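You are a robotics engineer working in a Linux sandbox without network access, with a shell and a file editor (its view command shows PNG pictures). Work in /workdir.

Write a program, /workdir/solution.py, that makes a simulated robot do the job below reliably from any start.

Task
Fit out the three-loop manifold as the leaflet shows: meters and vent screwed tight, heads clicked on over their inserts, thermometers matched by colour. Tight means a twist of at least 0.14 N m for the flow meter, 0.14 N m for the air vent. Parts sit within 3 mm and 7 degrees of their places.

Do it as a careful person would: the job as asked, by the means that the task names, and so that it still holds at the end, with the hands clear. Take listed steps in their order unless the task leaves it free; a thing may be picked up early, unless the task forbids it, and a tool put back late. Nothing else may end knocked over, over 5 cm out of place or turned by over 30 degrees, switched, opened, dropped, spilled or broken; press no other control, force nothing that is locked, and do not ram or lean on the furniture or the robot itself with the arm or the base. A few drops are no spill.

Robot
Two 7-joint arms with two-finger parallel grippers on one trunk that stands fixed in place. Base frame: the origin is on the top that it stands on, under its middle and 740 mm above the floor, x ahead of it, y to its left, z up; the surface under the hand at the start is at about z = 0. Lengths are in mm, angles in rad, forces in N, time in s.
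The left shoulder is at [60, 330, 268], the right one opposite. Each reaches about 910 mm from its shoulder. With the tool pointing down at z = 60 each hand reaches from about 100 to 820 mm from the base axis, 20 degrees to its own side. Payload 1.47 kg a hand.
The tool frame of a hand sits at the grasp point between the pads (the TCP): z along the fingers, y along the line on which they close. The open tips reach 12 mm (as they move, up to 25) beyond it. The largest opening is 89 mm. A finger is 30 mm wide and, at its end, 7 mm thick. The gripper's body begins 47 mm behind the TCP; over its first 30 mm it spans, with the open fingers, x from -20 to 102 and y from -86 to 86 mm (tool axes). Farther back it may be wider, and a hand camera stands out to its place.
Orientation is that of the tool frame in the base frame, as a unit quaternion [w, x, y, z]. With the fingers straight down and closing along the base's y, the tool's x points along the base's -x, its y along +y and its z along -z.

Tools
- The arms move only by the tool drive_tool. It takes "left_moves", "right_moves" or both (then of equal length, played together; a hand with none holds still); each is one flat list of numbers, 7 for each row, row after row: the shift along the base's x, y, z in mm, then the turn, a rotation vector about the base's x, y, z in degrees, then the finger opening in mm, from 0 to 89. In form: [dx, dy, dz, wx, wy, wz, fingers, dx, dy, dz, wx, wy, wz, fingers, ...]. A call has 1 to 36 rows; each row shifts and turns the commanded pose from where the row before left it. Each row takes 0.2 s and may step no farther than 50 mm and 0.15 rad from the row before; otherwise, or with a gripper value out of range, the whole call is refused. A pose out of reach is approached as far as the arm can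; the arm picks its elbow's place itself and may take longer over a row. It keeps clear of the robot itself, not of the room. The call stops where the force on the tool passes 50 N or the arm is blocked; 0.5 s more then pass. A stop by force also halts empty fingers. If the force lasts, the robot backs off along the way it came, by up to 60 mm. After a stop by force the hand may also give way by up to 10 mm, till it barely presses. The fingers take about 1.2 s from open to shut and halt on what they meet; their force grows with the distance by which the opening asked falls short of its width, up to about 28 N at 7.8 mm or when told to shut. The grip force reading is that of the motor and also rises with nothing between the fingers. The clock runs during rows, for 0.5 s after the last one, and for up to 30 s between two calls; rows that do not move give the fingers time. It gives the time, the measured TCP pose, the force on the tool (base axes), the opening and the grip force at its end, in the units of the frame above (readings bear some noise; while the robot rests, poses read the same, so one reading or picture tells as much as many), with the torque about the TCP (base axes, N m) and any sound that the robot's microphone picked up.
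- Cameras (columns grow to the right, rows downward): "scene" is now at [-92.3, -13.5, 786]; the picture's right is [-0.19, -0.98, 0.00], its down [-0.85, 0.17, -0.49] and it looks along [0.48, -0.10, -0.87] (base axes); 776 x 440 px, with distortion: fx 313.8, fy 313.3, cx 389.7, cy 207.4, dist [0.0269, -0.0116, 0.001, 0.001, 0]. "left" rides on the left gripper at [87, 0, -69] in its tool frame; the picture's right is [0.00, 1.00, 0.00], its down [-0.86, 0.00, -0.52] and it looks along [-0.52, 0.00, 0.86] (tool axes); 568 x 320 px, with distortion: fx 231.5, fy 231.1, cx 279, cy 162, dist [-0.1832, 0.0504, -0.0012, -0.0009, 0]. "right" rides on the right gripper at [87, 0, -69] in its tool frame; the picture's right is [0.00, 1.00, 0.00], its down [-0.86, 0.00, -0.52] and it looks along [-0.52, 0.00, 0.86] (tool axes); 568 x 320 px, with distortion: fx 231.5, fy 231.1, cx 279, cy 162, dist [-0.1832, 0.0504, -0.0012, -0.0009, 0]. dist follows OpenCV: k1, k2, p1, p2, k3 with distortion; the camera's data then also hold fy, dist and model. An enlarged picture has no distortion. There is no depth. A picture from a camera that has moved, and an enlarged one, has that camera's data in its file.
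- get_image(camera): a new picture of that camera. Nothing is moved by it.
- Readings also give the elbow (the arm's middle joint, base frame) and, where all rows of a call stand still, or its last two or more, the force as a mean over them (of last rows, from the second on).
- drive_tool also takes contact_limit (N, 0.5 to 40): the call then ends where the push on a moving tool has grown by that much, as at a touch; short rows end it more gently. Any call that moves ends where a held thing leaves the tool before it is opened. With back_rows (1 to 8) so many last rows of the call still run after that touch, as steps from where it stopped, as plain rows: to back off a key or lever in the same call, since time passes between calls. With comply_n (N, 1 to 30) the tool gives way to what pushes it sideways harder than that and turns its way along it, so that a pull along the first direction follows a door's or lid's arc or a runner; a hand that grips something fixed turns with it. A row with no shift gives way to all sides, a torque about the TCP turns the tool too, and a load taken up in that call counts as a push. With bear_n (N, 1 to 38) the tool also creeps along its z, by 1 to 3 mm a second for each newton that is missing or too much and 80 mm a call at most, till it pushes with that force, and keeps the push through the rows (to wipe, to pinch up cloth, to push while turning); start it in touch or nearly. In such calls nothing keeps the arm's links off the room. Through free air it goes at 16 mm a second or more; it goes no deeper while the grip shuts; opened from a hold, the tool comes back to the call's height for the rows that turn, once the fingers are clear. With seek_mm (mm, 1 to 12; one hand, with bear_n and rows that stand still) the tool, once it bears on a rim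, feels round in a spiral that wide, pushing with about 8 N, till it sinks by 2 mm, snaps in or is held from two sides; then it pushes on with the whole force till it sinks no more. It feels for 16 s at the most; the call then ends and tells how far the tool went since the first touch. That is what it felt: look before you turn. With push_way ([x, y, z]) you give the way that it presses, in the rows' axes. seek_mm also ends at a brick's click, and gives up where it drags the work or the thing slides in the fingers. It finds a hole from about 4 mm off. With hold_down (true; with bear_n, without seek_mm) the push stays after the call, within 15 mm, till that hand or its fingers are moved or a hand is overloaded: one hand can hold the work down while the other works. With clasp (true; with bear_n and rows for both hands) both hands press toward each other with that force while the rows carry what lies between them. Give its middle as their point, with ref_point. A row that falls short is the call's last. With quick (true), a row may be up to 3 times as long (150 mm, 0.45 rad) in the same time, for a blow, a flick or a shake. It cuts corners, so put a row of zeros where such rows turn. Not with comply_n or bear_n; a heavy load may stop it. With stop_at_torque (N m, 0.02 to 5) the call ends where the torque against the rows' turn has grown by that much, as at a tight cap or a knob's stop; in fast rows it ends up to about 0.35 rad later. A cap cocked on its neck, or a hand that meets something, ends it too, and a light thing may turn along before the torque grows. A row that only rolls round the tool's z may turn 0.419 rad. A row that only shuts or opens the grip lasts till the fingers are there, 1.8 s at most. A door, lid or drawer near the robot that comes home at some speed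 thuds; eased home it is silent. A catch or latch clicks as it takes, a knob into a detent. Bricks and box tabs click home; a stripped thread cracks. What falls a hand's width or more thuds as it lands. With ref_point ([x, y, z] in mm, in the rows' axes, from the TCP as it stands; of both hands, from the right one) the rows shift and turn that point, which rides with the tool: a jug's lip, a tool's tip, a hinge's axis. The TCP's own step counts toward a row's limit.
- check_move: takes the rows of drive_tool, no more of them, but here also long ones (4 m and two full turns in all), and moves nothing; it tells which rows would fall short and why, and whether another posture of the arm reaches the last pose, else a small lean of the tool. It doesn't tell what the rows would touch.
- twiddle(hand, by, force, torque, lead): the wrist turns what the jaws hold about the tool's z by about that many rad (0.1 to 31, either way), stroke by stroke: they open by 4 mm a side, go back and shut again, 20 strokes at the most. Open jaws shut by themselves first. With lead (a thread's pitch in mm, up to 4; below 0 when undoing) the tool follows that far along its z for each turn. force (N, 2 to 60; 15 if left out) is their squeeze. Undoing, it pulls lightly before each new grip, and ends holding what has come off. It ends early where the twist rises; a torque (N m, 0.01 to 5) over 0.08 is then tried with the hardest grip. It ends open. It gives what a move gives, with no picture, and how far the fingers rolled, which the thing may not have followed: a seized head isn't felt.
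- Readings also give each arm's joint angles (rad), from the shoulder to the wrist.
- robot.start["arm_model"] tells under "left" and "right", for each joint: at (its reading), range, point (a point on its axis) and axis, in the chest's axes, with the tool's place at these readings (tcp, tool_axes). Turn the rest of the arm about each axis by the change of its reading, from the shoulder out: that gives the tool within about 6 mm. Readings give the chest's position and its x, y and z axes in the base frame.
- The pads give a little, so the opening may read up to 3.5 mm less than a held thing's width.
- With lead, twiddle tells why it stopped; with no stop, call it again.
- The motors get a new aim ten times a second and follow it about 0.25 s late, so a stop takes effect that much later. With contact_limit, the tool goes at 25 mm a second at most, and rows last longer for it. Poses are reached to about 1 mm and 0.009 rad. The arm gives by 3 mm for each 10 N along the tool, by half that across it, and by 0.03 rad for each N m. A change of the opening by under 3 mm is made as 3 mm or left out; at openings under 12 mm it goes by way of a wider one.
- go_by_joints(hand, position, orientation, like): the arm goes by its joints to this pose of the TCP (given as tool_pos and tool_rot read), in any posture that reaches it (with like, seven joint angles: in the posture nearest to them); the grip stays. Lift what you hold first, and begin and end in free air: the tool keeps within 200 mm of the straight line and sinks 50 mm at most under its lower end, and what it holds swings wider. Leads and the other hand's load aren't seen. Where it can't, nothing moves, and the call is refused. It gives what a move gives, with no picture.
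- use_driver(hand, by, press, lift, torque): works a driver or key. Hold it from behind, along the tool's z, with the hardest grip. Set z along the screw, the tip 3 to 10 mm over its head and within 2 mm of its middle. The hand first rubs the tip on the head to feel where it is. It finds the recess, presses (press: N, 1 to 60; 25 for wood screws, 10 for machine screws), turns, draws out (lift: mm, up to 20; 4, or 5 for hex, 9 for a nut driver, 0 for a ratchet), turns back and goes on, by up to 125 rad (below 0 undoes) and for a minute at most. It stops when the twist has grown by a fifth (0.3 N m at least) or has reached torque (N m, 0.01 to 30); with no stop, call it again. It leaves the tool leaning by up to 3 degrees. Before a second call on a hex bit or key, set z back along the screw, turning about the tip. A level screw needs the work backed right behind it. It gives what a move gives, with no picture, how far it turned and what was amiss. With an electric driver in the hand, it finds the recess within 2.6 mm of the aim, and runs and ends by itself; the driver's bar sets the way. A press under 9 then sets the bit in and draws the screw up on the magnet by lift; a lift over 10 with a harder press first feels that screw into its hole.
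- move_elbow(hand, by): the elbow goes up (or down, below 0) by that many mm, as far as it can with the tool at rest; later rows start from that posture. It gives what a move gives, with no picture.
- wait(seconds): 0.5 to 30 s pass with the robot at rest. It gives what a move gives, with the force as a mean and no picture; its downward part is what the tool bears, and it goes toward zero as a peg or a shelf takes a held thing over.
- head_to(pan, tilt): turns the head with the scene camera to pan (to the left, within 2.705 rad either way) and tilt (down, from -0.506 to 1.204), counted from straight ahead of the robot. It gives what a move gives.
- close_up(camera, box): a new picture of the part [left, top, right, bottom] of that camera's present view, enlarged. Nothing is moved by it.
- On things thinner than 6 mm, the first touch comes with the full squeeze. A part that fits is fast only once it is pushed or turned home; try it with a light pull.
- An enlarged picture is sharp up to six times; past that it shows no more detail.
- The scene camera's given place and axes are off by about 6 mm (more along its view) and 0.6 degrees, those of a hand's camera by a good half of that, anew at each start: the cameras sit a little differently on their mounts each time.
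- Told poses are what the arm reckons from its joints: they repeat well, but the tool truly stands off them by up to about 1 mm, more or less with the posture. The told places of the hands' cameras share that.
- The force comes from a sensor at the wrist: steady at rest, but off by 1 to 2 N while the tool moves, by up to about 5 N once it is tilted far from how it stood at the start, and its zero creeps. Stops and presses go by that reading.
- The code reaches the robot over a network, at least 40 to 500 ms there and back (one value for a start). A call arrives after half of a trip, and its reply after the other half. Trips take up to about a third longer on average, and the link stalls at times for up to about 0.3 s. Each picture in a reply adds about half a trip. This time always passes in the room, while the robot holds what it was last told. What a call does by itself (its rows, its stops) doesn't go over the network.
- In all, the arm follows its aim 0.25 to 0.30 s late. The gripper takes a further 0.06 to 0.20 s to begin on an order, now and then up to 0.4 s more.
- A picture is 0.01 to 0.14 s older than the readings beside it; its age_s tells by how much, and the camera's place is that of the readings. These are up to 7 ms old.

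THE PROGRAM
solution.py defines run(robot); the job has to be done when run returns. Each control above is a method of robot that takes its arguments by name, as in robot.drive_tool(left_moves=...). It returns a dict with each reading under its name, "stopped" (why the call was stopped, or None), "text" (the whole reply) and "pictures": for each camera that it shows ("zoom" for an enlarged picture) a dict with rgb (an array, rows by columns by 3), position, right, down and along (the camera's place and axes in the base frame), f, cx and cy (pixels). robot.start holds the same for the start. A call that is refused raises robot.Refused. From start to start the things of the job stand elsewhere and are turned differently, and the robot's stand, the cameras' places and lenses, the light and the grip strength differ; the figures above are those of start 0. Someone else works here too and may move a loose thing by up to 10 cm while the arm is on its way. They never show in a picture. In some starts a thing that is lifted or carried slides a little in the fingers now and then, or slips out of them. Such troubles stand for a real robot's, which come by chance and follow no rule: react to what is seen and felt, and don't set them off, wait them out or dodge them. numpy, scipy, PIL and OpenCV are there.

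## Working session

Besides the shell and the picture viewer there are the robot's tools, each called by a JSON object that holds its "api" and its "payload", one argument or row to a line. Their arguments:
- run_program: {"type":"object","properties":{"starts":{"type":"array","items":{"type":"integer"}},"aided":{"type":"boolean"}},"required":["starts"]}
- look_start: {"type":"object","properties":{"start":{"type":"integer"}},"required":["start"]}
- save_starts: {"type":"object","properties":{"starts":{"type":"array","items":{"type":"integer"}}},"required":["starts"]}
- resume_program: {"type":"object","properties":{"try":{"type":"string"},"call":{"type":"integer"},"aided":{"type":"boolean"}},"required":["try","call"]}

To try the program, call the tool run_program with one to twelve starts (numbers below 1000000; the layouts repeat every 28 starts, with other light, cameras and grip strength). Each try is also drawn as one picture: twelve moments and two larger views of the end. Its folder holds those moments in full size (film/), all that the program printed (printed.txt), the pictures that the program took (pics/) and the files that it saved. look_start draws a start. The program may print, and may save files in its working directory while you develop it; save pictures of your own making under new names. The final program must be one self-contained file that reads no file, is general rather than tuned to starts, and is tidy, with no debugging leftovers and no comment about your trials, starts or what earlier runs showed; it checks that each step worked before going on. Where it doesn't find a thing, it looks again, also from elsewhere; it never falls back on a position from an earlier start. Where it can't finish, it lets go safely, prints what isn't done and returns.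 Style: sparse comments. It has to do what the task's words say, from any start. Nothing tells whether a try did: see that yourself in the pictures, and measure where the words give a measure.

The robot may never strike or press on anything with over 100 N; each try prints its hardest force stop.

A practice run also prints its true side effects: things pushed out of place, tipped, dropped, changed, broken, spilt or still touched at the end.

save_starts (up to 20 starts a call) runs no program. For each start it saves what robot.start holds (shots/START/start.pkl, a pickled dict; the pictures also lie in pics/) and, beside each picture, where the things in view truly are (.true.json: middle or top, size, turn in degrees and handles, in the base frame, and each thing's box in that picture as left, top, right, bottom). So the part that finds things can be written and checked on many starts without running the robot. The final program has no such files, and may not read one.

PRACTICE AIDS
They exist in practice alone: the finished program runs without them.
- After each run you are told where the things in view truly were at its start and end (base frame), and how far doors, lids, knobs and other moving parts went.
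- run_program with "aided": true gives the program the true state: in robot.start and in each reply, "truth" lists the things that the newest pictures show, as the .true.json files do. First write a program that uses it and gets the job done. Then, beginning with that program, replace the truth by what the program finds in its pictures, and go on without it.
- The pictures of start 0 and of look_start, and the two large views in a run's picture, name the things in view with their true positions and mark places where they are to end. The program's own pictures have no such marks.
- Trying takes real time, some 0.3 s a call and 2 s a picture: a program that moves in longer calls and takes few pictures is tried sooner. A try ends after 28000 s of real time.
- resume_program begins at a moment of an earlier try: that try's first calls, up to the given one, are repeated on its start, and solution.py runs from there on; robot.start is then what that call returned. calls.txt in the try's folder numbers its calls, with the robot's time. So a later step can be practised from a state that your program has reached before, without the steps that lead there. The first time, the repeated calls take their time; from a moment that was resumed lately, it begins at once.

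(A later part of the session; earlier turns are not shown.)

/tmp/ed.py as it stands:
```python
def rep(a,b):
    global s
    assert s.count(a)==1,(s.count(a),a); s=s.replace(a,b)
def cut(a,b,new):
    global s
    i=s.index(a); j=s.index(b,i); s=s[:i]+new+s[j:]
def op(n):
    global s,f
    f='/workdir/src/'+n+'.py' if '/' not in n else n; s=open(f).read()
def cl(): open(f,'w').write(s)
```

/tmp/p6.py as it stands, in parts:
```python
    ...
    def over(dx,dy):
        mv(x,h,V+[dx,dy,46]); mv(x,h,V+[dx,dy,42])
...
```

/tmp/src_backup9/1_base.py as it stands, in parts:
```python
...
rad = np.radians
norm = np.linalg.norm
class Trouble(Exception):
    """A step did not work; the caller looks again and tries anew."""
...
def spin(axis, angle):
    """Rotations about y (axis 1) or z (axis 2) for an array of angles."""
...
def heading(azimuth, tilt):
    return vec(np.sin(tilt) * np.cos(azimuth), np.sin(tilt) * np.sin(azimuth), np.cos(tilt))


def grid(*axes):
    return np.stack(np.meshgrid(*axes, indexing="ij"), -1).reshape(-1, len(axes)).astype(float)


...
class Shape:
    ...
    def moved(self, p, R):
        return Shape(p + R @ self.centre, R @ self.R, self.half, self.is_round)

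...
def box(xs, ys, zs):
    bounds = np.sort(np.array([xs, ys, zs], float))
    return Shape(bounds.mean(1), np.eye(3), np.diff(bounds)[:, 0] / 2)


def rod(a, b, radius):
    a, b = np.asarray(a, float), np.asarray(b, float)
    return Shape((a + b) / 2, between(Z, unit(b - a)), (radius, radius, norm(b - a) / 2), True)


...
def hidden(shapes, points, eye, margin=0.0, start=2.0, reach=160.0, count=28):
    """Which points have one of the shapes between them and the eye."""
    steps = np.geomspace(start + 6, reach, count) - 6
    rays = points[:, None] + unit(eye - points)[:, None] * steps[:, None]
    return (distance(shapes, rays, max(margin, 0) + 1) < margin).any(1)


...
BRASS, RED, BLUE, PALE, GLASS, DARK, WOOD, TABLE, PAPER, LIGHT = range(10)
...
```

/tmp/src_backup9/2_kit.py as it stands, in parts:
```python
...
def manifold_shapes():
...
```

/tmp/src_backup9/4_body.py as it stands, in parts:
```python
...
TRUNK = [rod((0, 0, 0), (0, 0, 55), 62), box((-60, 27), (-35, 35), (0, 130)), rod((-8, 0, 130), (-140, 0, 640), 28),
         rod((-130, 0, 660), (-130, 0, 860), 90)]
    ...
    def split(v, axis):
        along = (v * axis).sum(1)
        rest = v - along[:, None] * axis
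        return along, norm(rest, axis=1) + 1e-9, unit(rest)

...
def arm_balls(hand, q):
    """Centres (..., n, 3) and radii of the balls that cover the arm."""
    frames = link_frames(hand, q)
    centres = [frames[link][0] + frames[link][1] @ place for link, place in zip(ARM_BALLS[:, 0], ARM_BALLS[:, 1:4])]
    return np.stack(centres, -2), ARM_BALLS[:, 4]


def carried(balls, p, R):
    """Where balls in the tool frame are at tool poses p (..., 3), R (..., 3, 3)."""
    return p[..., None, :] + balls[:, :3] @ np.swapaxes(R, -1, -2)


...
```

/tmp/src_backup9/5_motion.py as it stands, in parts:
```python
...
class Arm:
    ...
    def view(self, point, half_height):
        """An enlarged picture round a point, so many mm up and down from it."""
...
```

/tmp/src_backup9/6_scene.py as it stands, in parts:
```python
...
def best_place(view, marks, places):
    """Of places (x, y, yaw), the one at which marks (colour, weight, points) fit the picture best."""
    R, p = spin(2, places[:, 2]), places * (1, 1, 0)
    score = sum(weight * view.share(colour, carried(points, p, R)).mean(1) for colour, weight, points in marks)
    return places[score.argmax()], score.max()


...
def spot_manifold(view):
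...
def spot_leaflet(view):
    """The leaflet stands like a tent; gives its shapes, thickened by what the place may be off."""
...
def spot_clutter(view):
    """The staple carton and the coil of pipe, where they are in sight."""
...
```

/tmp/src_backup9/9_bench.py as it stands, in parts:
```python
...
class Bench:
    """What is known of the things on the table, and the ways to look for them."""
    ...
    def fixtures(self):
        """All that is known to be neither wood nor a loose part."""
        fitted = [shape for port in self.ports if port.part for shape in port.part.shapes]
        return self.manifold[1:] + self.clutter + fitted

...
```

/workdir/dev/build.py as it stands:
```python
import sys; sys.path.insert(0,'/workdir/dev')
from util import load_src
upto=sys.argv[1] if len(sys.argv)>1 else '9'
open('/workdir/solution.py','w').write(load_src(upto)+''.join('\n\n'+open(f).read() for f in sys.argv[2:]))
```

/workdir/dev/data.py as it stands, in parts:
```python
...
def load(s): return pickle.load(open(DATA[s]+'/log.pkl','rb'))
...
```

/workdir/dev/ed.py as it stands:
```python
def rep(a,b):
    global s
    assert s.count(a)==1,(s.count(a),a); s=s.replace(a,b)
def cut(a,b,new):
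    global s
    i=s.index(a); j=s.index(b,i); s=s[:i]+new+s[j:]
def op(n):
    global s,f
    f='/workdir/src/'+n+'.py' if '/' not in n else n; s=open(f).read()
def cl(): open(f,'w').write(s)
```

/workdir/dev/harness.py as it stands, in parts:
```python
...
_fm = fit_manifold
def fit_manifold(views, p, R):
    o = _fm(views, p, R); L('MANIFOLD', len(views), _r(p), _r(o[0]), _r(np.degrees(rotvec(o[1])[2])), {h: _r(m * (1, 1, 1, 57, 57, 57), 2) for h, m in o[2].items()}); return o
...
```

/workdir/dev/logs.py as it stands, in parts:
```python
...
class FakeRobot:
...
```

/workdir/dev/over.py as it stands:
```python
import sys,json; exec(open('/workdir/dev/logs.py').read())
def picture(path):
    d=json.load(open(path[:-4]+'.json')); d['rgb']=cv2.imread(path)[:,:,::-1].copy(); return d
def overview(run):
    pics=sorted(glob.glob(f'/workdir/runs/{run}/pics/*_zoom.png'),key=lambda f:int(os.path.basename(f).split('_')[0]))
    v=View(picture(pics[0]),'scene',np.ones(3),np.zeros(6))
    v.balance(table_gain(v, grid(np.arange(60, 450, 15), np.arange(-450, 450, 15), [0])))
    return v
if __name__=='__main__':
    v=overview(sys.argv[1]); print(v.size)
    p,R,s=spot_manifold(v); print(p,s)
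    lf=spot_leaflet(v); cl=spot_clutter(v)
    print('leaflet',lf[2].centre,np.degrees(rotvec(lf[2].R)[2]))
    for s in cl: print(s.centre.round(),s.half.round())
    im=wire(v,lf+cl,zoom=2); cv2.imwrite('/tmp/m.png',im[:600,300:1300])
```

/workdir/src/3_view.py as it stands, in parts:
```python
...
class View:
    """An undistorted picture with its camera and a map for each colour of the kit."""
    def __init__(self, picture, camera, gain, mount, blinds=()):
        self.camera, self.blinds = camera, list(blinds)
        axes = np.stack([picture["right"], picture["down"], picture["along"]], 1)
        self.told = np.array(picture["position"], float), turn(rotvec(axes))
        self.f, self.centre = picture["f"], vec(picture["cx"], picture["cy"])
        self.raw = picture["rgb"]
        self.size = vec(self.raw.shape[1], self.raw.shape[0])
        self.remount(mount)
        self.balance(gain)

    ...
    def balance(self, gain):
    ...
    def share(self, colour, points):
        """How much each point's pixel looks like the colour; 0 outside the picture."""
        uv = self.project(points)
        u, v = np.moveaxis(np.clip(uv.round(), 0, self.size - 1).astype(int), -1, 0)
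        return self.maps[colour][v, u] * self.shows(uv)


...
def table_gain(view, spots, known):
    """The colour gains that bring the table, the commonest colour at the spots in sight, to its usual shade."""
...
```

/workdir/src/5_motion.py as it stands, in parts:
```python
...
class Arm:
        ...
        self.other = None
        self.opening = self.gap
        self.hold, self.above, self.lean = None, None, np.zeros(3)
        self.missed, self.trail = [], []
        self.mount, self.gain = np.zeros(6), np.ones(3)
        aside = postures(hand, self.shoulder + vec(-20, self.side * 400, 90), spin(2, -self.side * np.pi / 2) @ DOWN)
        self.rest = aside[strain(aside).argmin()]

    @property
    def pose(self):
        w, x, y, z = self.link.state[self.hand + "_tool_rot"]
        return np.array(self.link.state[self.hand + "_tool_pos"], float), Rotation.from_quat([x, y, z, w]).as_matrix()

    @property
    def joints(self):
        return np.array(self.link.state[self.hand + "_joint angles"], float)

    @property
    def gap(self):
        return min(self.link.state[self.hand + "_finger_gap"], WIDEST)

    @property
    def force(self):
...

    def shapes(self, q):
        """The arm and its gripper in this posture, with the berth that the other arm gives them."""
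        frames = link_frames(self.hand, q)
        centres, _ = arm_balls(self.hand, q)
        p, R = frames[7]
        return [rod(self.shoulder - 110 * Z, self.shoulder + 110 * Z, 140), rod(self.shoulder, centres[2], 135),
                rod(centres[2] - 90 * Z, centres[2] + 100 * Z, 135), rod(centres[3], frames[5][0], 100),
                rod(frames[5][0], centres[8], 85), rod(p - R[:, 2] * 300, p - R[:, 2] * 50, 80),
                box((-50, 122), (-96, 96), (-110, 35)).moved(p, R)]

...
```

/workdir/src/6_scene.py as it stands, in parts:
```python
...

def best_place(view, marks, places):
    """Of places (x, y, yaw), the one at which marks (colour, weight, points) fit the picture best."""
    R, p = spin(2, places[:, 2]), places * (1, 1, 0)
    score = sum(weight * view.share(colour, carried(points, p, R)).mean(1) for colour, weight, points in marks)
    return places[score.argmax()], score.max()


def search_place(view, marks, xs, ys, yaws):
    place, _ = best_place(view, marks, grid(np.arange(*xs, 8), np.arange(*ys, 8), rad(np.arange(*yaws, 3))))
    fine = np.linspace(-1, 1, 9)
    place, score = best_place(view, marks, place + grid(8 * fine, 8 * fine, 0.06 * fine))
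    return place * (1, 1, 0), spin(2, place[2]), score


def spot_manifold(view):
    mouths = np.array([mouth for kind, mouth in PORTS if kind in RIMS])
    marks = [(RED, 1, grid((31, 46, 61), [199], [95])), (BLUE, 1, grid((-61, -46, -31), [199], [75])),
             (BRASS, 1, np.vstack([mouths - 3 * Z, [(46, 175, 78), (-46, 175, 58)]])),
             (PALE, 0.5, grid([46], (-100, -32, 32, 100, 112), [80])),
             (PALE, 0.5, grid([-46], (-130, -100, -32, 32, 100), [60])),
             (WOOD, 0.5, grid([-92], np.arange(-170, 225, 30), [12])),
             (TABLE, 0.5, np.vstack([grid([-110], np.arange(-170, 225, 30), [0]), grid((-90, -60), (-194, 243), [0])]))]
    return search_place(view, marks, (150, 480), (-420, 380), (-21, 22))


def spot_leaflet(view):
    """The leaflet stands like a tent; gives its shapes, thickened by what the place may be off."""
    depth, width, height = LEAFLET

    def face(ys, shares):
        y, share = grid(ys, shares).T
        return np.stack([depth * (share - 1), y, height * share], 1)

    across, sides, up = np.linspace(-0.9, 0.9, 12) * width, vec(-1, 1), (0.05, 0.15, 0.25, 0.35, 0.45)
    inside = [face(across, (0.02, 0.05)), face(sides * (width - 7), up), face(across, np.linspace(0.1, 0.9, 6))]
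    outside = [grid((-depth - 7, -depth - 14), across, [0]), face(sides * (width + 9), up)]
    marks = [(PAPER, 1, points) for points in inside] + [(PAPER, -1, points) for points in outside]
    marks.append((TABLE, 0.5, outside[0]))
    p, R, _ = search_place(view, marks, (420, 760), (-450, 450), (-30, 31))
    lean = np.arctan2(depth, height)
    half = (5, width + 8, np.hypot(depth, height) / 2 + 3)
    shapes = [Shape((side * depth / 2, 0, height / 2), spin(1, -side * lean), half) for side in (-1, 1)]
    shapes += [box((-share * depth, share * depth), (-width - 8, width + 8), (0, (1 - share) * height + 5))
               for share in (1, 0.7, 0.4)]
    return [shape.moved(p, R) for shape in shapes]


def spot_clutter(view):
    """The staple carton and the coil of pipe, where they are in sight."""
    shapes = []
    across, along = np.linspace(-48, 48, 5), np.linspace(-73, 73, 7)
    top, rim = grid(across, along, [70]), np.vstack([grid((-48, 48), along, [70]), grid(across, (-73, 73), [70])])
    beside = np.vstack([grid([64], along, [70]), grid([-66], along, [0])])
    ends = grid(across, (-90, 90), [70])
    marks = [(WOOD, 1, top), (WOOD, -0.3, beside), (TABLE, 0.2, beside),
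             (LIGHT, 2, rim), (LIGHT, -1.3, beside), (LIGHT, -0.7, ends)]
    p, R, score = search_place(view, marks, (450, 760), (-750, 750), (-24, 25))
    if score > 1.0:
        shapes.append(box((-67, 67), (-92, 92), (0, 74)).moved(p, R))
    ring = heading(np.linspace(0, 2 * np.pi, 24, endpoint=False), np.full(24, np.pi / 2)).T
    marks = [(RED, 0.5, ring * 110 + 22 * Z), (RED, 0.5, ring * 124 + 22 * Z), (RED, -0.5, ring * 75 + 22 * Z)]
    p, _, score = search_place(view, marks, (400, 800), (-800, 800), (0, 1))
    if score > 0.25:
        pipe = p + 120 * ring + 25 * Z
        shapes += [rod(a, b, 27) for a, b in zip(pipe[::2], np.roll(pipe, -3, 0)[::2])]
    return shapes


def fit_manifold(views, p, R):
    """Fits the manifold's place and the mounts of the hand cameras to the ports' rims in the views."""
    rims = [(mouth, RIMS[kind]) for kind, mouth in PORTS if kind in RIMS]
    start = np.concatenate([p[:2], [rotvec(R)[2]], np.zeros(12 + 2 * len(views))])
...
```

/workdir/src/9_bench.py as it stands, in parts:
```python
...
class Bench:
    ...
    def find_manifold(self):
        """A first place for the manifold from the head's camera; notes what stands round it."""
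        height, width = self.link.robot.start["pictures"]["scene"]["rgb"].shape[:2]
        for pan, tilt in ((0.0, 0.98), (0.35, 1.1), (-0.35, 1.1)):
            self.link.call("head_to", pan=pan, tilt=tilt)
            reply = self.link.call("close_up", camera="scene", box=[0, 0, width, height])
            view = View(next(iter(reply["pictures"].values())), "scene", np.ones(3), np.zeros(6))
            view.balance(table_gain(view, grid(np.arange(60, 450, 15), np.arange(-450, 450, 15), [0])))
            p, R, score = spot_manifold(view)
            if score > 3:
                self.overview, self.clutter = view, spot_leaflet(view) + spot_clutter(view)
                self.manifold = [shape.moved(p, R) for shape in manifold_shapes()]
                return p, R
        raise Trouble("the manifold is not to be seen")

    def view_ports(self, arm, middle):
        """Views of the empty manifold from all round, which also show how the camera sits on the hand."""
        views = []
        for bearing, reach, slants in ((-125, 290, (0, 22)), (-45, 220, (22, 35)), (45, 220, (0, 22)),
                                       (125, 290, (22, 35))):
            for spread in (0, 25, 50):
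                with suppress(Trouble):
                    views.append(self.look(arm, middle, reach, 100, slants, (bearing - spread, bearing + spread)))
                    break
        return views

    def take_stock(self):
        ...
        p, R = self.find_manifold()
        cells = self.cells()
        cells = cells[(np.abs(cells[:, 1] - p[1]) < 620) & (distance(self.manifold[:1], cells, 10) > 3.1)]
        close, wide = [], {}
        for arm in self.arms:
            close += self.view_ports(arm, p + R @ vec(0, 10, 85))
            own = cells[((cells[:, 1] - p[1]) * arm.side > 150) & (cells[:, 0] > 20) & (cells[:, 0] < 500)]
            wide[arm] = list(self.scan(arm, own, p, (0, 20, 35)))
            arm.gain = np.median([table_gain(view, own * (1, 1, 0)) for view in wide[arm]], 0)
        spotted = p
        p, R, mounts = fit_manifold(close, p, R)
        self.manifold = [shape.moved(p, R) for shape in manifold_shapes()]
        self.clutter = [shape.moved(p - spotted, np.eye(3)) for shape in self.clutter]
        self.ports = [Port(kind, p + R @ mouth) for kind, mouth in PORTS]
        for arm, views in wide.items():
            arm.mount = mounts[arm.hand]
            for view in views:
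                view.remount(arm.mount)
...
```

```bash
cd /workdir && cat > /tmp/e.py <<'EOF'
exec(open('/workdir/dev/ed.py').read())
op('6_scene')
cut('def best_place(','def spot_manifold','''def best_place(view, marks, places):
    """Of places (x, y, yaw), the one at which marks (colour, weight, points) fit the picture best."""
    def fit(places):
        R, p = spin(2, places[:, 2]), places * (1, 1, 0)
        return sum(weight * view.share(colour, carried(points, p, R)).mean(1) for colour, weight, points in marks)

    score = np.concatenate([fit(places[k:k + 4000]) for k in range(0, len(places), 4000)])
    return places[score.argmax()], score.max()


def search_place(view, marks, xs, ys, yaws, taken=()):
    """The best place for the marks that is neither close to the taken shapes nor behind them, and its score."""
    places = grid(np.arange(*xs, 8), np.arange(*ys, 8), rad(np.arange(*yaws, 3)))
    places = places[~hidden(taken, places * (1, 1, 0) + 30 * Z, view.eye, 60, 2, 300, 6)]
    place, _ = best_place(view, marks, places)
    fine = np.linspace(-1, 1, 9)
    place, score = best_place(view, marks, place + grid(8 * fine, 8 * fine, 0.06 * fine))
    return place * (1, 1, 0), spin(2, place[2]), score


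''')
rep('''    return search_place(view, marks, (150, 480), (-420, 380), (-21, 22))
''','''    p, R, score = search_place(view, marks, (150, 480), (-420, 380), (-21, 22))
    if score < 3:
        raise Trouble("the manifold is not to be seen")
    return p, R
''')
rep('''    p, R, _ = search_place(view, marks, (420, 760), (-450, 450), (-30, 31))
''','''    p, R, score = search_place(view, marks, (420, 760), (-450, 450), (-30, 31))
    if score < 1.8:
        raise Trouble("the leaflet is not to be seen")
''')
cut('def spot_clutter(view):','def fit_manifold','''def spot_clutter(view):
    """The shapes of the leaflet and, where they are in sight, of the coil of pipe and the staple carton."""
    shapes = spot_leaflet(view)
    taken = list(shapes)
    ring = heading(np.linspace(0, 2 * np.pi, 24, endpoint=False), np.full(24, np.pi / 2)).T
    marks = [(RED, 0.5, ring * 110 + 22 * Z), (RED, 0.5, ring * 124 + 22 * Z), (RED, -0.5, ring * 75 + 22 * Z)]
    p, _, score = search_place(view, marks, (400, 800), (-800, 800), (0, 1))
    if score > 0.25:
        pipe = p + 120 * ring + 25 * Z
        shapes += [rod(a, b, 27) for a, b in zip(pipe[::2], np.roll(pipe, -3, 0)[::2])]
        taken.append(rod(p, p + 50 * Z, 140))
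    across, along = np.linspace(-48, 48, 5), np.linspace(-73, 73, 7)
    top, rim = grid(across, along, [70]), np.vstack([grid((-48, 48), along, [70]), grid(across, (-73, 73), [70])])
    beside = np.vstack([grid([64], along, [70]), grid([-66], along, [0])])
    ends = grid(across, (-90, 90), [70])
    marks = [(WOOD, 1, top), (WOOD, -0.3, beside), (TABLE, 0.2, beside),
             (LIGHT, 2, rim), (LIGHT, -1.3, beside), (LIGHT, -0.7, ends)]
    p, R, score = search_place(view, marks, (450, 760), (-750, 750), (-24, 25), taken)
    if score > 1.0:
        shapes.append(box((-67, 67), (-92, 92), (0, 74)).moved(p, R))
    return shapes


''')
cl()
op('5_motion')
rep('''    def shapes(self, q):
''','''    @property
    def links(self):
        """The arm as it stands in the way of a camera."""
        return [rod(centre - r * Z, centre + r * Z, r) for centre, r in zip(*arm_balls(self.hand, self.joints))]

    def shapes(self, q):
''')
cl()
op('9_bench')
cut('''            view.balance(table_gain(view, grid(''','''    def view_ports''','''            view.balance(table_gain(view, grid(np.arange(60, 450, 15), np.arange(-450, 450, 15), [0]),
                                    self.arms[0].links + self.arms[1].links + TRUNK))
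            with suppress(Trouble):
                p, R = spot_manifold(view)
                self.overview, self.clutter = view, spot_clutter(view)
                self.manifold = [shape.moved(p, R) for shape in manifold_shapes()]
                return p, R
        raise Trouble("the manifold and its leaflet are not to be seen")

''')
rep('''            arm.gain = np.median([table_gain(view, own * (1, 1, 0)) for view in wide[arm]], 0)
''','''            gains = [table_gain(view, own * (1, 1, 0), self.fixtures() + TRUNK) for view in wide[arm]]
            arm.gain = np.nanmedian(gains, 0)
''')
cl()
EOF
python3 /tmp/e.py && cat > dev/evalover.py <<'EOF'
exec(open('/workdir/dev/over.py').read().split("def overview")[0])
def runs():
    seen={}
    for d in sorted(glob.glob('/workdir/runs/0[2-9]*_start*')):
        pics=sorted(glob.glob(d+'/pics/*_zoom.png'),key=lambda f:int(os.path.basename(f).split('_')[0]))
        if pics and json.load(open(pics[0][:-3]+'json'))['position'][2]>700: seen[int(d.split('start')[1])]=pics[0]
    return seen
def truth(n,name):
    for f in glob.glob(f'/workdir/shots/{n%28}/pics/*.true.json'):
        for t in json.load(open(f))['things']:
            if t['name']==name: return t
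B=Bench(FakeRobot(pickle.load(open('/workdir/shots/0/start.pkl','rb'))))
BODY=[rod(c-r*Z,c+r*Z,r) for a in B.arms for c,r in zip(*arm_balls(a.hand,a.rest))]+TRUNK
_sp=search_place
def one(n,pic):
    global search_place
    v=View(pic,'scene',np.ones(3),np.zeros(6))
    v.balance(table_gain(v, grid(np.arange(60, 450, 15), np.arange(-450, 450, 15), [0]),BODY))
    sc=[]
    def spy(*a): r=_sp(*a); sc.append(r); return r
    search_place=spy
    try: p,R=spot_manifold(v); spot_clutter(v)
    except Trouble as e: print(n,e,[s[2] for s in sc]); return [n]+[np.nan]*7
    t=truth(n,'manifold leaflet')
    return [n,sc[0][2],sc[1][2],norm(sc[1][0][:2]-t['centre'][:2]) if t else 0,sc[2][2],norm(sc[2][0]-p-(300,-405,0)),sc[3][2],norm(sc[3][0]-p-(280,495,0))]
def report(rows):
    rows=np.array(rows); np.set_printoptions(suppress=True,precision=2,linewidth=150)
    print(len(rows),'n man leaf err coil err carton err'); print(np.nanpercentile(rows,[0,5,50,95,100],axis=0))
    print(rows[(rows[:,[3,5,7]]>32).any(1)])
if __name__=='__main__':
    report([one(n,picture(path)) for n,path in sorted(runs().items()) if n>=int((sys.argv+[0])[1])])
EOF
time timeout 560 python3 dev/evalover.py
```

```text
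73 n man leaf err coil err carton err
[[  0.     4.28   2.59   0.     0.68   1.     1.46   1.  ]
 [  3.6    4.47   2.67   2.1    0.74   2.24   1.61   2.24]
 [ 36.     4.73   3.09  11.18   0.84   7.81   1.89   6.71]
 [107.4    4.85   3.25  20.62   0.89  15.37   2.18  18.38]
 [111.     4.88   3.27  28.07   0.92  20.52   2.29  27.29]]
[]
real	2m15.302s
user	2m26.888s
sys	0m1.142s
```

```bash
cd /workdir && python3 dev/build.py 9 && python3 -c "
import ast
s=open('solution.py').read(); ast.parse(s)
print(len(s.splitlines()),'lines; longest',max(map(len,s.splitlines())))
import solution
" && grep -n "table_gain\|spot_leaflet\|spot_clutter\|spot_manifold" solution.py && sed -n '/def find_manifold/,/def view_ports/p' solution.py && rm -rf /tmp/src_backup10 && cp -r src /tmp/src_backup10 && cp solution.py /tmp/final_v2.py
```

```text
2305 lines; longest 120
418:def table_gain(view, spots, known):
1071:def spot_manifold(view):
1085:def spot_leaflet(view):
1109:def spot_clutter(view):
1111:    shapes = spot_leaflet(view)
1781:            view.balance(table_gain(view, grid(np.arange(60, 450, 15), np.arange(-450, 450, 15), [0]),
1784:                p, R = spot_manifold(view)
1785:                self.overview, self.clutter = view, spot_clutter(view)
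1814:            gains = [table_gain(view, own * (1, 1, 0), self.fixtures() + TRUNK) for view in wide[arm]]
    def find_manifold(self):
        """A first place for the manifold from the head's camera; notes what stands round it."""
        height, width = self.link.robot.start["pictures"]["scene"]["rgb"].shape[:2]
        for pan, tilt in ((0.0, 0.98), (0.35, 1.1), (-0.35, 1.1)):
            self.link.call("head_to", pan=pan, tilt=tilt)
            reply = self.link.call("close_up", camera="scene", box=[0, 0, width, height])
            view = View(next(iter(reply["pictures"].values())), "scene", np.ones(3), np.zeros(6))
            view.balance(table_gain(view, grid(np.arange(60, 450, 15), np.arange(-450, 450, 15), [0]),
                                    self.arms[0].links + self.arms[1].links + TRUNK))
            with suppress(Trouble):
                p, R = spot_manifold(view)
                self.overview, self.clutter = view, spot_clutter(view)
                self.manifold = [shape.moved(p, R) for shape in manifold_shapes()]
                return p, R
        raise Trouble("the manifold and its leaflet are not to be seen")

    def view_ports(self, arm, middle):
```

{"api": "run_program", "payload": {
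  "starts": [109,112,113,114,115,116,117,118,119,120,121,122],
  "aided": false
}}

```text
start 109: the program ran to its end; ended at 2084 s after 889 calls; force stops 1, the hardest at 50 N; side effects: none; picture: runs/039_start109/film.png
truly, at the start (base frame, mm): valve insert middle [142.0, 439.0, 15.0], turned -73.0 degrees; valve insert middle [261.0, 372.0, 15.0], turned 90.0 degrees; valve insert middle [324.0, 360.0, 15.0], turned -102.0 degrees; blue thermometer middle [156.0, 596.0, 18.0], turned 52.0 degrees; red thermometer middle [323.0, 550.0, 22.0], turned -65.0 degrees; actuator head middle [398.0, -269.0, 20.0], turned -139.0 degrees; flow meter middle [252.0, -89.0, 14.0], turned -90.0 degrees; actuator head middle [311.0, -310.0, 20.0], turned 93.0 degrees; flow meter middle [317.0, -110.0, 14.0], turned -21.0 degrees; actuator head middle [82.0, -209.0, 20.0], turned -12.0 degrees; flow meter middle [324.0, -185.0, 45.0], turned -93.0 degrees; air vent middle [363.0, -103.0, 16.0], turned -118.0 degrees; manifold leaflet middle [604.0, 64.0, 133.0], turned -94.0 degrees; meter holder middle [296.0, -184.0, 12.0], turned -93.0 degrees; pipe coil middle [590.0, -300.0, 24.0], turned -90.0 degrees; valve holder middle [309.0, 510.0, 12.0], turned -65.0 degrees
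truly, at the end (base frame, mm): valve insert middle [244.0, 170.0, 80.0], turned 176.0 degrees; valve insert middle [244.0, 105.0, 80.0], turned -82.0 degrees; valve insert middle [244.0, 40.0, 80.0], turned 14.0 degrees; blue thermometer middle [244.0, 242.0, 78.0], turned 97.0 degrees; red thermometer middle [336.0, 242.0, 98.0], turned 166.0 degrees; actuator head middle [244.0, 40.0, 91.0], turned -94.0 degrees; flow meter middle [336.0, 40.0, 115.0], turned 4.0 degrees; actuator head middle [244.0, 170.0, 91.0], turned 15.0 degrees; flow meter middle [336.0, 170.0, 115.0], turned -24.0 degrees; actuator head middle [244.0, 105.0, 91.0], turned -56.0 degrees; flow meter middle [336.0, 105.0, 115.0], turned -173.0 degrees; air vent middle [336.0, -23.0, 114.0], turned -78.0 degrees
actuator head: the fingers met something on their way down
actuator head: the left arm cannot come down at [ 392. -276.   37.]
The manifold is fitted out.

start 112: the program ran to its end; ended at 2051 s after 905 calls; force stops 0; side effects: none; picture: runs/039_start112/film.png
truly, at the start (base frame, mm): valve insert middle [181.0, 126.0, 15.0], turned 15.0 degrees; valve insert middle [241.0, 62.0, 15.0], turned -57.0 degrees; valve insert middle [320.0, 108.0, 15.0], turned 39.0 degrees; blue thermometer middle [122.0, 124.0, 18.0], turned -131.0 degrees; red thermometer middle [370.0, 260.0, 22.0], turned -77.0 degrees; actuator head middle [407.0, -716.0, 20.0], turned -52.0 degrees; flow meter middle [131.0, -534.0, 14.0], turned 174.0 degrees; actuator head middle [245.0, -581.0, 20.0], turned -147.0 degrees; flow meter middle [250.0, -444.0, 14.0], turned 73.0 degrees; actuator head middle [371.0, -602.0, 20.0], turned 159.0 degrees; flow meter middle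 [326.0, -492.0, 45.0], turned -88.0 degrees; air vent middle [401.0, -533.0, 16.0], turned -87.0 degrees; manifold leaflet middle [593.0, -79.0, 133.0], turned -91.0 degrees; valve holder middle [347.0, 224.0, 12.0], turned -77.0 degrees; meter holder middle [298.0, -493.0, 12.0], turned -88.0 degrees
truly, at the end (base frame, mm): valve insert middle [244.0, -195.0, 80.0], turned 4.0 degrees; blue thermometer middle [244.0, -58.0, 78.0], turned -154.0 degrees; red thermometer middle [336.0, -58.0, 98.0], turned 156.0 degrees; actuator head middle [244.0, -130.0, 91.0], turned 153.0 degrees; flow meter middle [336.0, -130.0, 115.0], turned 13.0 degrees; actuator head middle [244.0, -195.0, 91.0], turned 75.0 degrees; flow meter middle [336.0, -195.0, 115.0], turned 37.0 degrees; actuator head middle [244.0, -260.0, 91.0], turned -4.0 degrees; flow meter middle [336.0, -260.0, 115.0], turned -10.0 degrees; air vent middle [336.0, -323.0, 114.0], turned -24.0 degrees
actuator head: the right hand did not get up: stopped in row 8 (right hand): the held thing left the tool
actuator head: it slipped out of the fingers
The manifold is fitted out.

start 113: the program ran to its end; ended at 1699 s after 829 calls; force stops 0; side effects: none; picture: runs/039_start113/film.png
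truly, at the start (base frame, mm): valve insert middle [322.0, 417.0, 15.0], turned -115.0 degrees; valve insert middle [348.0, 350.0, 15.0], turned -177.0 degrees; blue thermometer middle [295.0, 559.0, 21.0], turned -48.0 degrees; red thermometer middle [362.0, 519.0, 22.0], turned -94.0 degrees; actuator head middle [386.0, -299.0, 27.0], turned -114.0 degrees; flow meter middle [212.0, -92.0, 17.0], turned -66.0 degrees; actuator head middle [290.0, -271.0, 27.0], turned -95.0 degrees; flow meter middle [278.0, -155.0, 14.0], turned -100.0 degrees; actuator head middle [182.0, -282.0, 20.0], turned 31.0 degrees; flow meter middle [339.0, -111.0, 14.0], turned -64.0 degrees; air vent middle [427.0, -100.0, 16.0], turned -154.0 degrees; manifold leaflet middle [596.0, 178.0, 133.0], turned -75.0 degrees; valve holder middle [330.0, 491.0, 12.0], turned -94.0 degrees; meter holder middle [310.0, -195.0, 12.0], turned -90.0 degrees; staple carton middle [570.0, 600.0, 35.0], turned -78.0 degrees
truly, at the end (base frame, mm): valve insert middle [244.0, 105.0, 80.0], turned -152.0 degrees; valve insert middle [244.0, 170.0, 80.0], turned 119.0 degrees; blue thermometer middle [244.0, 242.0, 78.0], turned -127.0 degrees; red thermometer middle [336.0, 242.0, 98.0], turned 164.0 degrees; actuator head middle [244.0, 170.0, 91.0], turned 107.0 degrees; flow meter middle [336.0, 105.0, 115.0], turned 4.0 degrees; actuator head middle [244.0, 40.0, 91.0], turned -138.0 degrees; flow meter middle [336.0, 40.0, 115.0], turned 6.0 degrees; actuator head middle [244.0, 105.0, 91.0], turned -180.0 degrees; flow meter middle [336.0, 170.0, 115.0], turned 34.0 degrees; air vent middle [336.0, -23.0, 114.0], turned 16.0 degrees
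valve insert: the left hand did not get up: stopped in row 5 (left hand): the held thing left the tool
valve insert: it slipped out of the fingers
The manifold is fitted out.

start 114: the program ran to its end; ended at 2550 s after 1124 calls; force stops 1, the hardest at 50 N; side effects: none; picture: runs/039_start114/film.png
truly, at the start (base frame, mm): valve insert middle [359.0, 382.0, 15.0], turned 48.0 degrees; valve insert middle [433.0, 382.0, 15.0], turned -176.0 degrees; blue thermometer middle [262.0, 572.0, 20.0], turned -37.0 degrees; red thermometer middle [431.0, 538.0, 18.0], turned 1.0 degrees; actuator head middle [401.0, -252.0, 27.0], turned -116.0 degrees; flow meter middle [61.0, -228.0, 14.0], turned -154.0 degrees; actuator head middle [326.0, -326.0, 27.0], turned -63.0 degrees; flow meter middle [119.0, -113.0, 14.0], turned -118.0 degrees; actuator head middle [185.0, -306.0, 20.0], turned -141.0 degrees; flow meter middle [170.0, -138.0, 14.0], turned 121.0 degrees; air vent middle [399.0, -95.0, 16.0], turned -111.0 degrees; staple carton middle [570.0, 600.0, 35.0], turned -78.0 degrees; manifold leaflet middle [586.0, 254.0, 133.0], turned -96.0 degrees; valve holder middle [211.0, 498.0, 12.0], turned -124.0 degrees; meter holder middle [193.0, -181.0, 12.0], turned -67.0 degrees
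truly, at the end (base frame, mm): valve insert middle [244.0, 170.0, 80.0], turned -95.0 degrees; valve insert middle [244.0, 105.0, 80.0], turned -176.0 degrees; blue thermometer middle [244.0, 242.0, 78.0], turned -163.0 degrees; red thermometer middle [336.0, 242.0, 98.0], turned -105.0 degrees; actuator head middle [244.0, 40.0, 91.0], turned 166.0 degrees; flow meter middle [336.0, 170.0, 115.0], turned -35.0 degrees; actuator head middle [244.0, 170.0, 91.0], turned -110.0 degrees; flow meter middle [336.0, 40.0, 115.0], turned -84.0 degrees; actuator head middle [244.0, 105.0, 91.0], turned 19.0 degrees; flow meter middle [336.0, 105.0, 115.0], turned -123.0 degrees; air vent middle [336.0, -23.0, 114.0], turned -40.0 degrees
flow meter: the left hand did not get up: stopped in row 9 (left hand): the held thing left the tool
flow meter: it is not in its port
actuator head: it is no longer where it was
actuator head: it slipped out of the fingers
The manifold is fitted out.

start 115: the program ran to its end; ended at 1879 s after 869 calls; force stops 1, the hardest at 50 N; side effects: none; picture: runs/039_start115/film.png
truly, at the start (base frame, mm): valve insert middle [67.0, 96.0, 12.0], turned -33.0 degrees; valve insert middle [178.0, 77.0, 27.0], turned -95.0 degrees; valve insert middle [305.0, 42.0, 15.0], turned -59.0 degrees; blue thermometer middle [311.0, 230.0, 18.0], turned 151.0 degrees; red thermometer middle [305.0, 162.0, 20.0], turned 86.0 degrees; actuator head middle [364.0, -688.0, 20.0], turned 85.0 degrees; flow meter middle [132.0, -529.0, 13.0], turned 126.0 degrees; actuator head middle [188.0, -632.0, 20.0], turned 175.0 degrees; flow meter middle [226.0, -501.0, 14.0], turned 82.0 degrees; actuator head middle [289.0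, -661.0, 20.0], turned 70.0 degrees; flow meter middle [323.0, -589.0, 14.0], turned 85.0 degrees; air vent middle [337.0, -489.0, 16.0], turned -173.0 degrees; manifold leaflet middle [500.0, -147.0, 133.0], turned -86.0 degrees; staple carton middle [520.0, 250.0, 35.0], turned -78.0 degrees; valve holder middle [181.0, 113.0, 12.0], turned -95.0 degrees
truly, at the end (base frame, mm): blue thermometer middle [194.0, -108.0, 78.0], turned 110.0 degrees; red thermometer middle [286.0, -108.0, 98.0], turned -79.0 degrees; actuator head middle [194.0, -310.0, 91.0], turned -27.0 degrees; flow meter middle [286.0, -310.0, 115.0], turned -29.0 degrees; actuator head middle [194.0, -180.0, 91.0], turned 119.0 degrees; flow meter middle [286.0, -245.0, 115.0], turned 43.0 degrees; actuator head middle [194.0, -245.0, 91.0], turned 106.0 degrees; flow meter middle [286.0, -180.0, 115.0], turned 52.0 degrees; air vent middle [286.0, -373.0, 114.0], turned -42.0 degrees; meter holder middle [260.0, -545.0, 12.0], turned -90.0 degrees
The manifold is fitted out.

start 116: the program ran to its end; ended at 2039 s after 828 calls; force stops 0; side effects: none; picture: runs/039_start116/film.png
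truly, at the start (base frame, mm): valve insert middle [201.0, 109.0, 15.0], turned 114.0 degrees; valve insert middle [275.0, 76.0, 15.0], turned 158.0 degrees; valve insert middle [331.0, 113.0, 15.0], turned -123.0 degrees; blue thermometer middle [163.0, 170.0, 18.0], turned 116.0 degrees; red thermometer middle [328.0, 246.0, 22.0], turned -94.0 degrees; actuator head middle [364.0, -649.0, 20.0], turned 158.0 degrees; flow meter middle [205.0, -545.0, 14.0], turned -93.0 degrees; actuator head middle [335.0, -563.0, 27.0], turned -88.0 degrees; flow meter middle [265.0, -415.0, 14.0], turned -17.0 degrees; actuator head middle [122.0, -523.0, 20.0], turned -13.0 degrees; flow meter middle [328.0, -451.0, 14.0], turned -104.0 degrees; air vent middle [396.0, -424.0, 16.0], turned 88.0 degrees; manifold leaflet middle [543.0, -95.0, 133.0], turned -101.0 degrees; valve holder middle [296.0, 218.0, 12.0], turned -94.0 degrees
truly, at the end (base frame, mm): valve insert middle [244.0, -260.0, 80.0], turned 94.0 degrees; valve insert middle [244.0, -195.0, 80.0], turned 151.0 degrees; blue thermometer middle [244.0, -58.0, 78.0], turned -148.0 degrees; red thermometer middle [336.0, -58.0, 98.0], turned 96.0 degrees; actuator head middle [244.0, -130.0, 91.0], turned 120.0 degrees; flow meter middle [336.0, -195.0, 115.0], turned -34.0 degrees; actuator head middle [244.0, -260.0, 91.0], turned 132.0 degrees; flow meter middle [336.0, -130.0, 115.0], turned 10.0 degrees; actuator head middle [244.0, -195.0, 91.0], turned -75.0 degrees; flow meter middle [336.0, -260.0, 115.0], turned -31.0 degrees; air vent middle [336.0, -323.0, 114.0], turned 78.0 degrees
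The manifold is fitted out.

start 117: the program ran to its end; ended at 1836 s after 880 calls; force stops 0; side effects: none; picture: runs/039_start117/film.png
truly, at the start (base frame, mm): valve insert middle [173.0, 73.0, 15.0], turned 113.0 degrees; valve insert middle [265.0, 62.0, 15.0], turned -110.0 degrees; valve insert middle [324.0, 31.0, 15.0], turned 74.0 degrees; blue thermometer middle [102.0, 31.0, 18.0], turned -9.0 degrees; red thermometer middle [238.0, 231.0, 18.0], turned -20.0 degrees; actuator head middle [297.0, -755.0, 20.0], turned 68.0 degrees; flow meter middle [71.0, -507.0, 14.0], turned 173.0 degrees; actuator head middle [212.0, -730.0, 20.0], turned 142.0 degrees; flow meter middle [197.0, -441.0, 14.0], turned -96.0 degrees; actuator head middle [111.0, -652.0, 20.0], turned -3.0 degrees; flow meter middle [270.0, -628.0, 14.0], turned -86.0 degrees; air vent middle [316.0, -689.0, 16.0], turned 38.0 degrees; manifold leaflet middle [498.0, -109.0, 133.0], turned -81.0 degrees; valve holder middle [240.0, 150.0, 12.0], turned -90.0 degrees; staple carton middle [520.0, 250.0, 35.0], turned -78.0 degrees; meter holder middle [270.0, -491.0, 12.0], turned -97.0 degrees
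truly, at the end (base frame, mm): valve insert middle [194.0, -245.0, 80.0], turned -171.0 degrees; valve insert middle [194.0, -180.0, 80.0], turned -176.0 degrees; blue thermometer middle [194.0, -108.0, 78.0], turned 1.0 degrees; red thermometer middle [286.0, -108.0, 98.0], turned -152.0 degrees; actuator head middle [194.0, -310.0, 91.0], turned -15.0 degrees; flow meter middle [286.0, -180.0, 115.0], turned 14.0 degrees; actuator head middle [194.0, -245.0, 91.0], turned 75.0 degrees; flow meter middle [286.0, -310.0, 115.0], turned -31.0 degrees; actuator head middle [194.0, -180.0, 91.0], turned -1.0 degrees; flow meter middle [286.0, -245.0, 115.0], turned -112.0 degrees; air vent middle [286.0, -373.0, 114.0], turned -45.0 degrees
The manifold is fitted out.

start 118: the program ran to its end; ended at 1877 s after 830 calls; force stops 1, the hardest at 50 N; side effects: none; picture: runs/039_start118/film.png
truly, at the start (base frame, mm): valve insert middle [122.0, 150.0, 15.0], turned -89.0 degrees; valve insert middle [208.0, 8.0, 15.0], turned 83.0 degrees; valve insert middle [345.0, 109.0, 15.0], turned -84.0 degrees; blue thermometer middle [190.0, 180.0, 22.0], turned -90.0 degrees; red thermometer middle [270.0, 180.0, 22.0], turned -90.0 degrees; actuator head middle [367.0, -657.0, 20.0], turned 88.0 degrees; flow meter middle [116.0, -476.0, 14.0], turned 0.0 degrees; actuator head middle [274.0, -668.0, 27.0], turned -72.0 degrees; flow meter middle [241.0, -489.0, 14.0], turned -98.0 degrees; actuator head middle [65.0, -640.0, 20.0], turned -149.0 degrees; flow meter middle [285.0, -483.0, 14.0], turned -178.0 degrees; manifold leaflet middle [530.0, -205.0, 133.0], turned -109.0 degrees; staple carton middle [520.0, 250.0, 35.0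], turned -78.0 degrees; meter holder middle [260.0, -545.0, 12.0], turned -90.0 degrees; valve holder middle [240.0, 150.0, 12.0], turned -90.0 degrees
truly, at the end (base frame, mm): valve insert middle [194.0, -245.0, 80.0], turned -19.0 degrees; blue thermometer middle [194.0, -108.0, 78.0], turned -18.0 degrees; red thermometer middle [286.0, -108.0, 98.0], turned 30.0 degrees; actuator head middle [194.0, -310.0, 91.0], turned -75.0 degrees; flow meter middle [286.0, -180.0, 115.0], turned 28.0 degrees; actuator head middle [194.0, -180.0, 91.0], turned -38.0 degrees; flow meter middle [286.0, -245.0, 115.0], turned -105.0 degrees; actuator head middle [194.0, -245.0, 91.0], turned 92.0 degrees; flow meter middle [286.0, -310.0, 115.0], turned 18.0 degrees; air vent middle [286.0, -373.0, 114.0], turned -32.0 degrees
The manifold is fitted out.

start 119: the program ran to its end; ended at 1854 s after 899 calls; force stops 0; side effects: none; picture: runs/039_start119/film.png
truly, at the start (base frame, mm): valve insert middle [126.0, 98.0, 12.0], turned -119.0 degrees; valve insert middle [226.0, 46.0, 15.0], turned -104.0 degrees; valve insert middle [282.0, 24.0, 15.0], turned 86.0 degrees; blue thermometer middle [62.0, 180.0, 18.0], turned 85.0 degrees; red thermometer middle [271.0, 251.0, 18.0], turned 58.0 degrees; actuator head middle [340.0, -635.0, 27.0], turned -90.0 degrees; flow meter middle [88.0, -590.0, 14.0], turned 120.0 degrees; actuator head middle [202.0, -627.0, 20.0], turned -150.0 degrees; flow meter middle [228.0, -545.0, 45.0], turned -90.0 degrees; actuator head middle [-2.0, -581.0, 20.0], turned -6.0 degrees; flow meter middle [272.0, -484.0, 14.0], turned 61.0 degrees; air vent middle [334.0, -593.0, 16.0], turned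 -170.0 degrees; manifold leaflet middle [536.0, -212.0, 133.0], turned -104.0 degrees; valve holder middle [240.0, 150.0, 12.0], turned -90.0 degrees; staple carton middle [520.0, 250.0, 35.0], turned -78.0 degrees; meter holder middle [260.0, -545.0, 12.0], turned -90.0 degrees
truly, at the end (base frame, mm): valve insert middle [194.0, -245.0, 80.0], turned -40.0 degrees; blue thermometer middle [194.0, -108.0, 78.0], turned -49.0 degrees; red thermometer middle [286.0, -108.0, 98.0], turned 56.0 degrees; actuator head middle [194.0, -244.0, 92.0], turned 42.0 degrees; flow meter middle [286.0, -310.0, 115.0], turned 135.0 degrees; actuator head middle [194.0, -310.0, 91.0], turned 61.0 degrees; flow meter middle [286.0, -245.0, 115.0], turned -13.0 degrees; actuator head middle [194.0, -180.0, 91.0], turned 123.0 degrees; flow meter middle [286.0, -180.0, 115.0], turned 12.0 degrees; air vent middle [286.0, -373.0, 114.0], turned -83.0 degrees
flow meter: it slipped out of the fingers
valve insert: it slipped out of the fingers
actuator head: the right hand did not get up: stopped in row 7 (right hand): the held thing left the tool
The manifold is fitted out.

start 120: the program ran to its end; ended at 2164 s after 961 calls; force stops 0; side effects: none; picture: runs/039_start120/film.png
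truly, at the start (base frame, mm): valve insert middle [172.0, 203.0, 15.0], turned -62.0 degrees; valve insert middle [285.0, 104.0, 11.0], turned 180.0 degrees; valve insert middle [367.0, 116.0, 15.0], turned -145.0 degrees; blue thermometer middle [240.0, 230.0, 22.0], turned -90.0 degrees; red thermometer middle [446.0, 248.0, 18.0], turned 169.0 degrees; actuator head middle [391.0, -572.0, 20.0], turned -62.0 degrees; flow meter middle [167.0, -568.0, 14.0], turned 67.0 degrees; actuator head middle [320.0, -643.0, 20.0], turned -2.0 degrees; flow meter middle [152.0, -391.0, 13.0], turned -94.0 degrees; actuator head middle [122.0, -645.0, 20.0], turned -168.0 degrees; flow meter middle [213.0, -410.0, 13.0], turned -162.0 degrees; air vent middle [360.0, -404.0, 16.0], turned -81.0 degrees; manifold leaflet middle [626.0, -84.0, 133.0], turned -94.0 degrees; meter holder middle [203.0, -448.0, 12.0], turned -102.0 degrees; valve holder middle [290.0, 200.0, 12.0], turned -90.0 degrees
truly, at the end (base frame, mm): valve insert middle [244.0, -194.0, 80.0], turned 151.0 degrees; blue thermometer middle [244.0, -58.0, 78.0], turned -101.0 degrees; red thermometer middle [336.0, -58.0, 98.0], turned 176.0 degrees; actuator head middle [244.0, -260.0, 91.0], turned -105.0 degrees; flow meter middle [336.0, -130.0, 115.0], turned -7.0 degrees; actuator head middle [244.0, -130.0, 91.0], turned 75.0 degrees; flow meter middle [336.0, -195.0, 115.0], turned -18.0 degrees; actuator head middle [244.0, -195.0, 91.0], turned 76.0 degrees; flow meter middle [336.0, -260.0, 115.0], turned 16.0 degrees; air vent middle [336.0, -323.0, 114.0], turned -37.0 degrees
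valve insert: it slipped out of the fingers
The manifold is fitted out.

start 121: the program ran to its end; ended at 988 s after 353 calls; force stops 0; side effects: none; picture: runs/039_start121/film.png
truly, at the start (base frame, mm): valve insert middle [155.0, 151.0, 15.0], turned -95.0 degrees; valve insert middle [359.0, 48.0, 12.0], turned -34.0 degrees; valve insert middle [488.0, 92.0, 15.0], turned 69.0 degrees; blue thermometer middle [247.0, 198.0, 20.0], turned 88.0 degrees; red thermometer middle [425.0, 265.0, 18.0], turned -138.0 degrees; actuator head middle [382.0, -563.0, 27.0], turned -122.0 degrees; flow meter middle [208.0, -420.0, 14.0], turned 146.0 degrees; actuator head middle [284.0, -630.0, 20.0], turned 154.0 degrees; flow meter middle [293.0, -438.0, 13.0], turned -93.0 degrees; flow meter middle [338.0, -495.0, 45.0], turned -90.0 degrees; air vent middle [285.0, -273.0, 30.0], turned 143.0 degrees; meter holder middle [310.0, -495.0, 12.0], turned -90.0 degrees; manifold leaflet middle [600.0, -202.0, 133.0], turned -93.0 degrees; pipe coil middle [590.0, -600.0, 24.0], turned -90.0 degrees; valve holder middle [359.0, 136.0, 12.0], turned -96.0 degrees
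truly, at the end (base frame, mm): valve insert middle [155.0, 151.0, 15.0], turned -95.0 degrees; valve insert middle [359.0, 48.0, 12.0], turned -34.0 degrees; valve insert middle [488.0, 92.0, 15.0], turned 69.0 degrees; blue thermometer middle [247.0, 198.0, 20.0], turned 88.0 degrees; red thermometer middle [425.0, 265.0, 18.0], turned -138.0 degrees; actuator head middle [382.0, -563.0, 27.0], turned -122.0 degrees; flow meter middle [336.0, -130.0, 115.0], turned -24.0 degrees; actuator head middle [284.0, -630.0, 20.0], turned 154.0 degrees; flow meter middle [336.0, -195.0, 115.0], turned 0.0 degrees; actuator head middle [161.0, -572.0, 20.0], turned 62.0 degrees; flow meter middle [336.0, -260.0, 115.0], turned -82.0 degrees; air vent middle [303.0, -261.0, 28.0], turned -52.0 degrees
air vent: the left hand did not get up: stopped in row 3 (left hand): the force on the tool changed by as much as was asked
air vent: it cannot be gripped
air vent: it cannot be gripped
air vent: it cannot be gripped
air vent: it cannot be gripped
air vent: it cannot be gripped
Stopped: the air vent could not be fitted
Not done: air vent, valve insert, valve insert, valve insert, actuator head, actuator head, actuator head, red thermometer, blue thermometer

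start 122: the program ran to its end; ended at 2840 s after 1365 calls; force stops 0; side effects: none; picture: runs/039_start122/film.png
truly, at the start (base frame, mm): valve insert middle [160.0, 69.0, 15.0], turned 10.0 degrees; valve insert middle [231.0, 71.0, 15.0], turned -15.0 degrees; valve insert middle [408.0, 85.0, 11.0], turned 73.0 degrees; blue thermometer middle [148.0, 172.0, 18.0], turned -138.0 degrees; red thermometer middle [303.0, 258.0, 13.0], turned -121.0 degrees; actuator head middle [355.0, -639.0, 20.0], turned 155.0 degrees; flow meter middle [157.0, -478.0, 14.0], turned -94.0 degrees; actuator head middle [255.0, -668.0, 20.0], turned 141.0 degrees; flow meter middle [241.0, -496.0, 14.0], turned -64.0 degrees; actuator head middle [43.0, -652.0, 20.0], turned -102.0 degrees; flow meter middle [335.0, -502.0, 14.0], turned -70.0 degrees; air vent middle [376.0, -448.0, 16.0], turned 42.0 degrees; manifold leaflet middle [570.0, -82.0, 133.0], turned -87.0 degrees; meter holder middle [260.0, -545.0, 12.0], turned -90.0 degrees; valve holder middle [301.0, 178.0, 12.0], turned -106.0 degrees
truly, at the end (base frame, mm): valve insert middle [194.0, -180.0, 80.0], turned 10.0 degrees; valve insert middle [194.0, -245.0, 80.0], turned -26.0 degrees; blue thermometer middle [194.0, -108.0, 78.0], turned -112.0 degrees; red thermometer middle [286.0, -108.0, 98.0], turned -13.0 degrees; actuator head middle [194.0, -245.0, 91.0], turned 86.0 degrees; flow meter middle [286.0, -180.0, 115.0], turned -15.0 degrees; actuator head middle [194.0, -310.0, 91.0], turned 41.0 degrees; flow meter middle [286.0, -245.0, 115.0], turned 65.0 degrees; actuator head middle [194.0, -180.0, 91.0], turned 137.0 degrees; flow meter middle [286.0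, -310.0, 115.0], turned 136.0 degrees; air vent middle [286.0, -373.0, 114.0], turned 7.0 degrees; meter holder middle [260.0, -545.0, 12.0], turned -90.0 degrees
flow meter: it slipped out of the fingers
air vent: it slipped out of the fingers
valve insert: it slipped out of the fingers
valve insert: it slipped out of the fingers
valve insert: it slipped out of the fingers
valve insert: the left hand did not get up: stopped in row 6 (left hand): the held thing left the tool
valve insert: it slipped out of the fingers
actuator head: the fingers shut to 0 mm, not on the part as planned
The manifold is fitted out.
```

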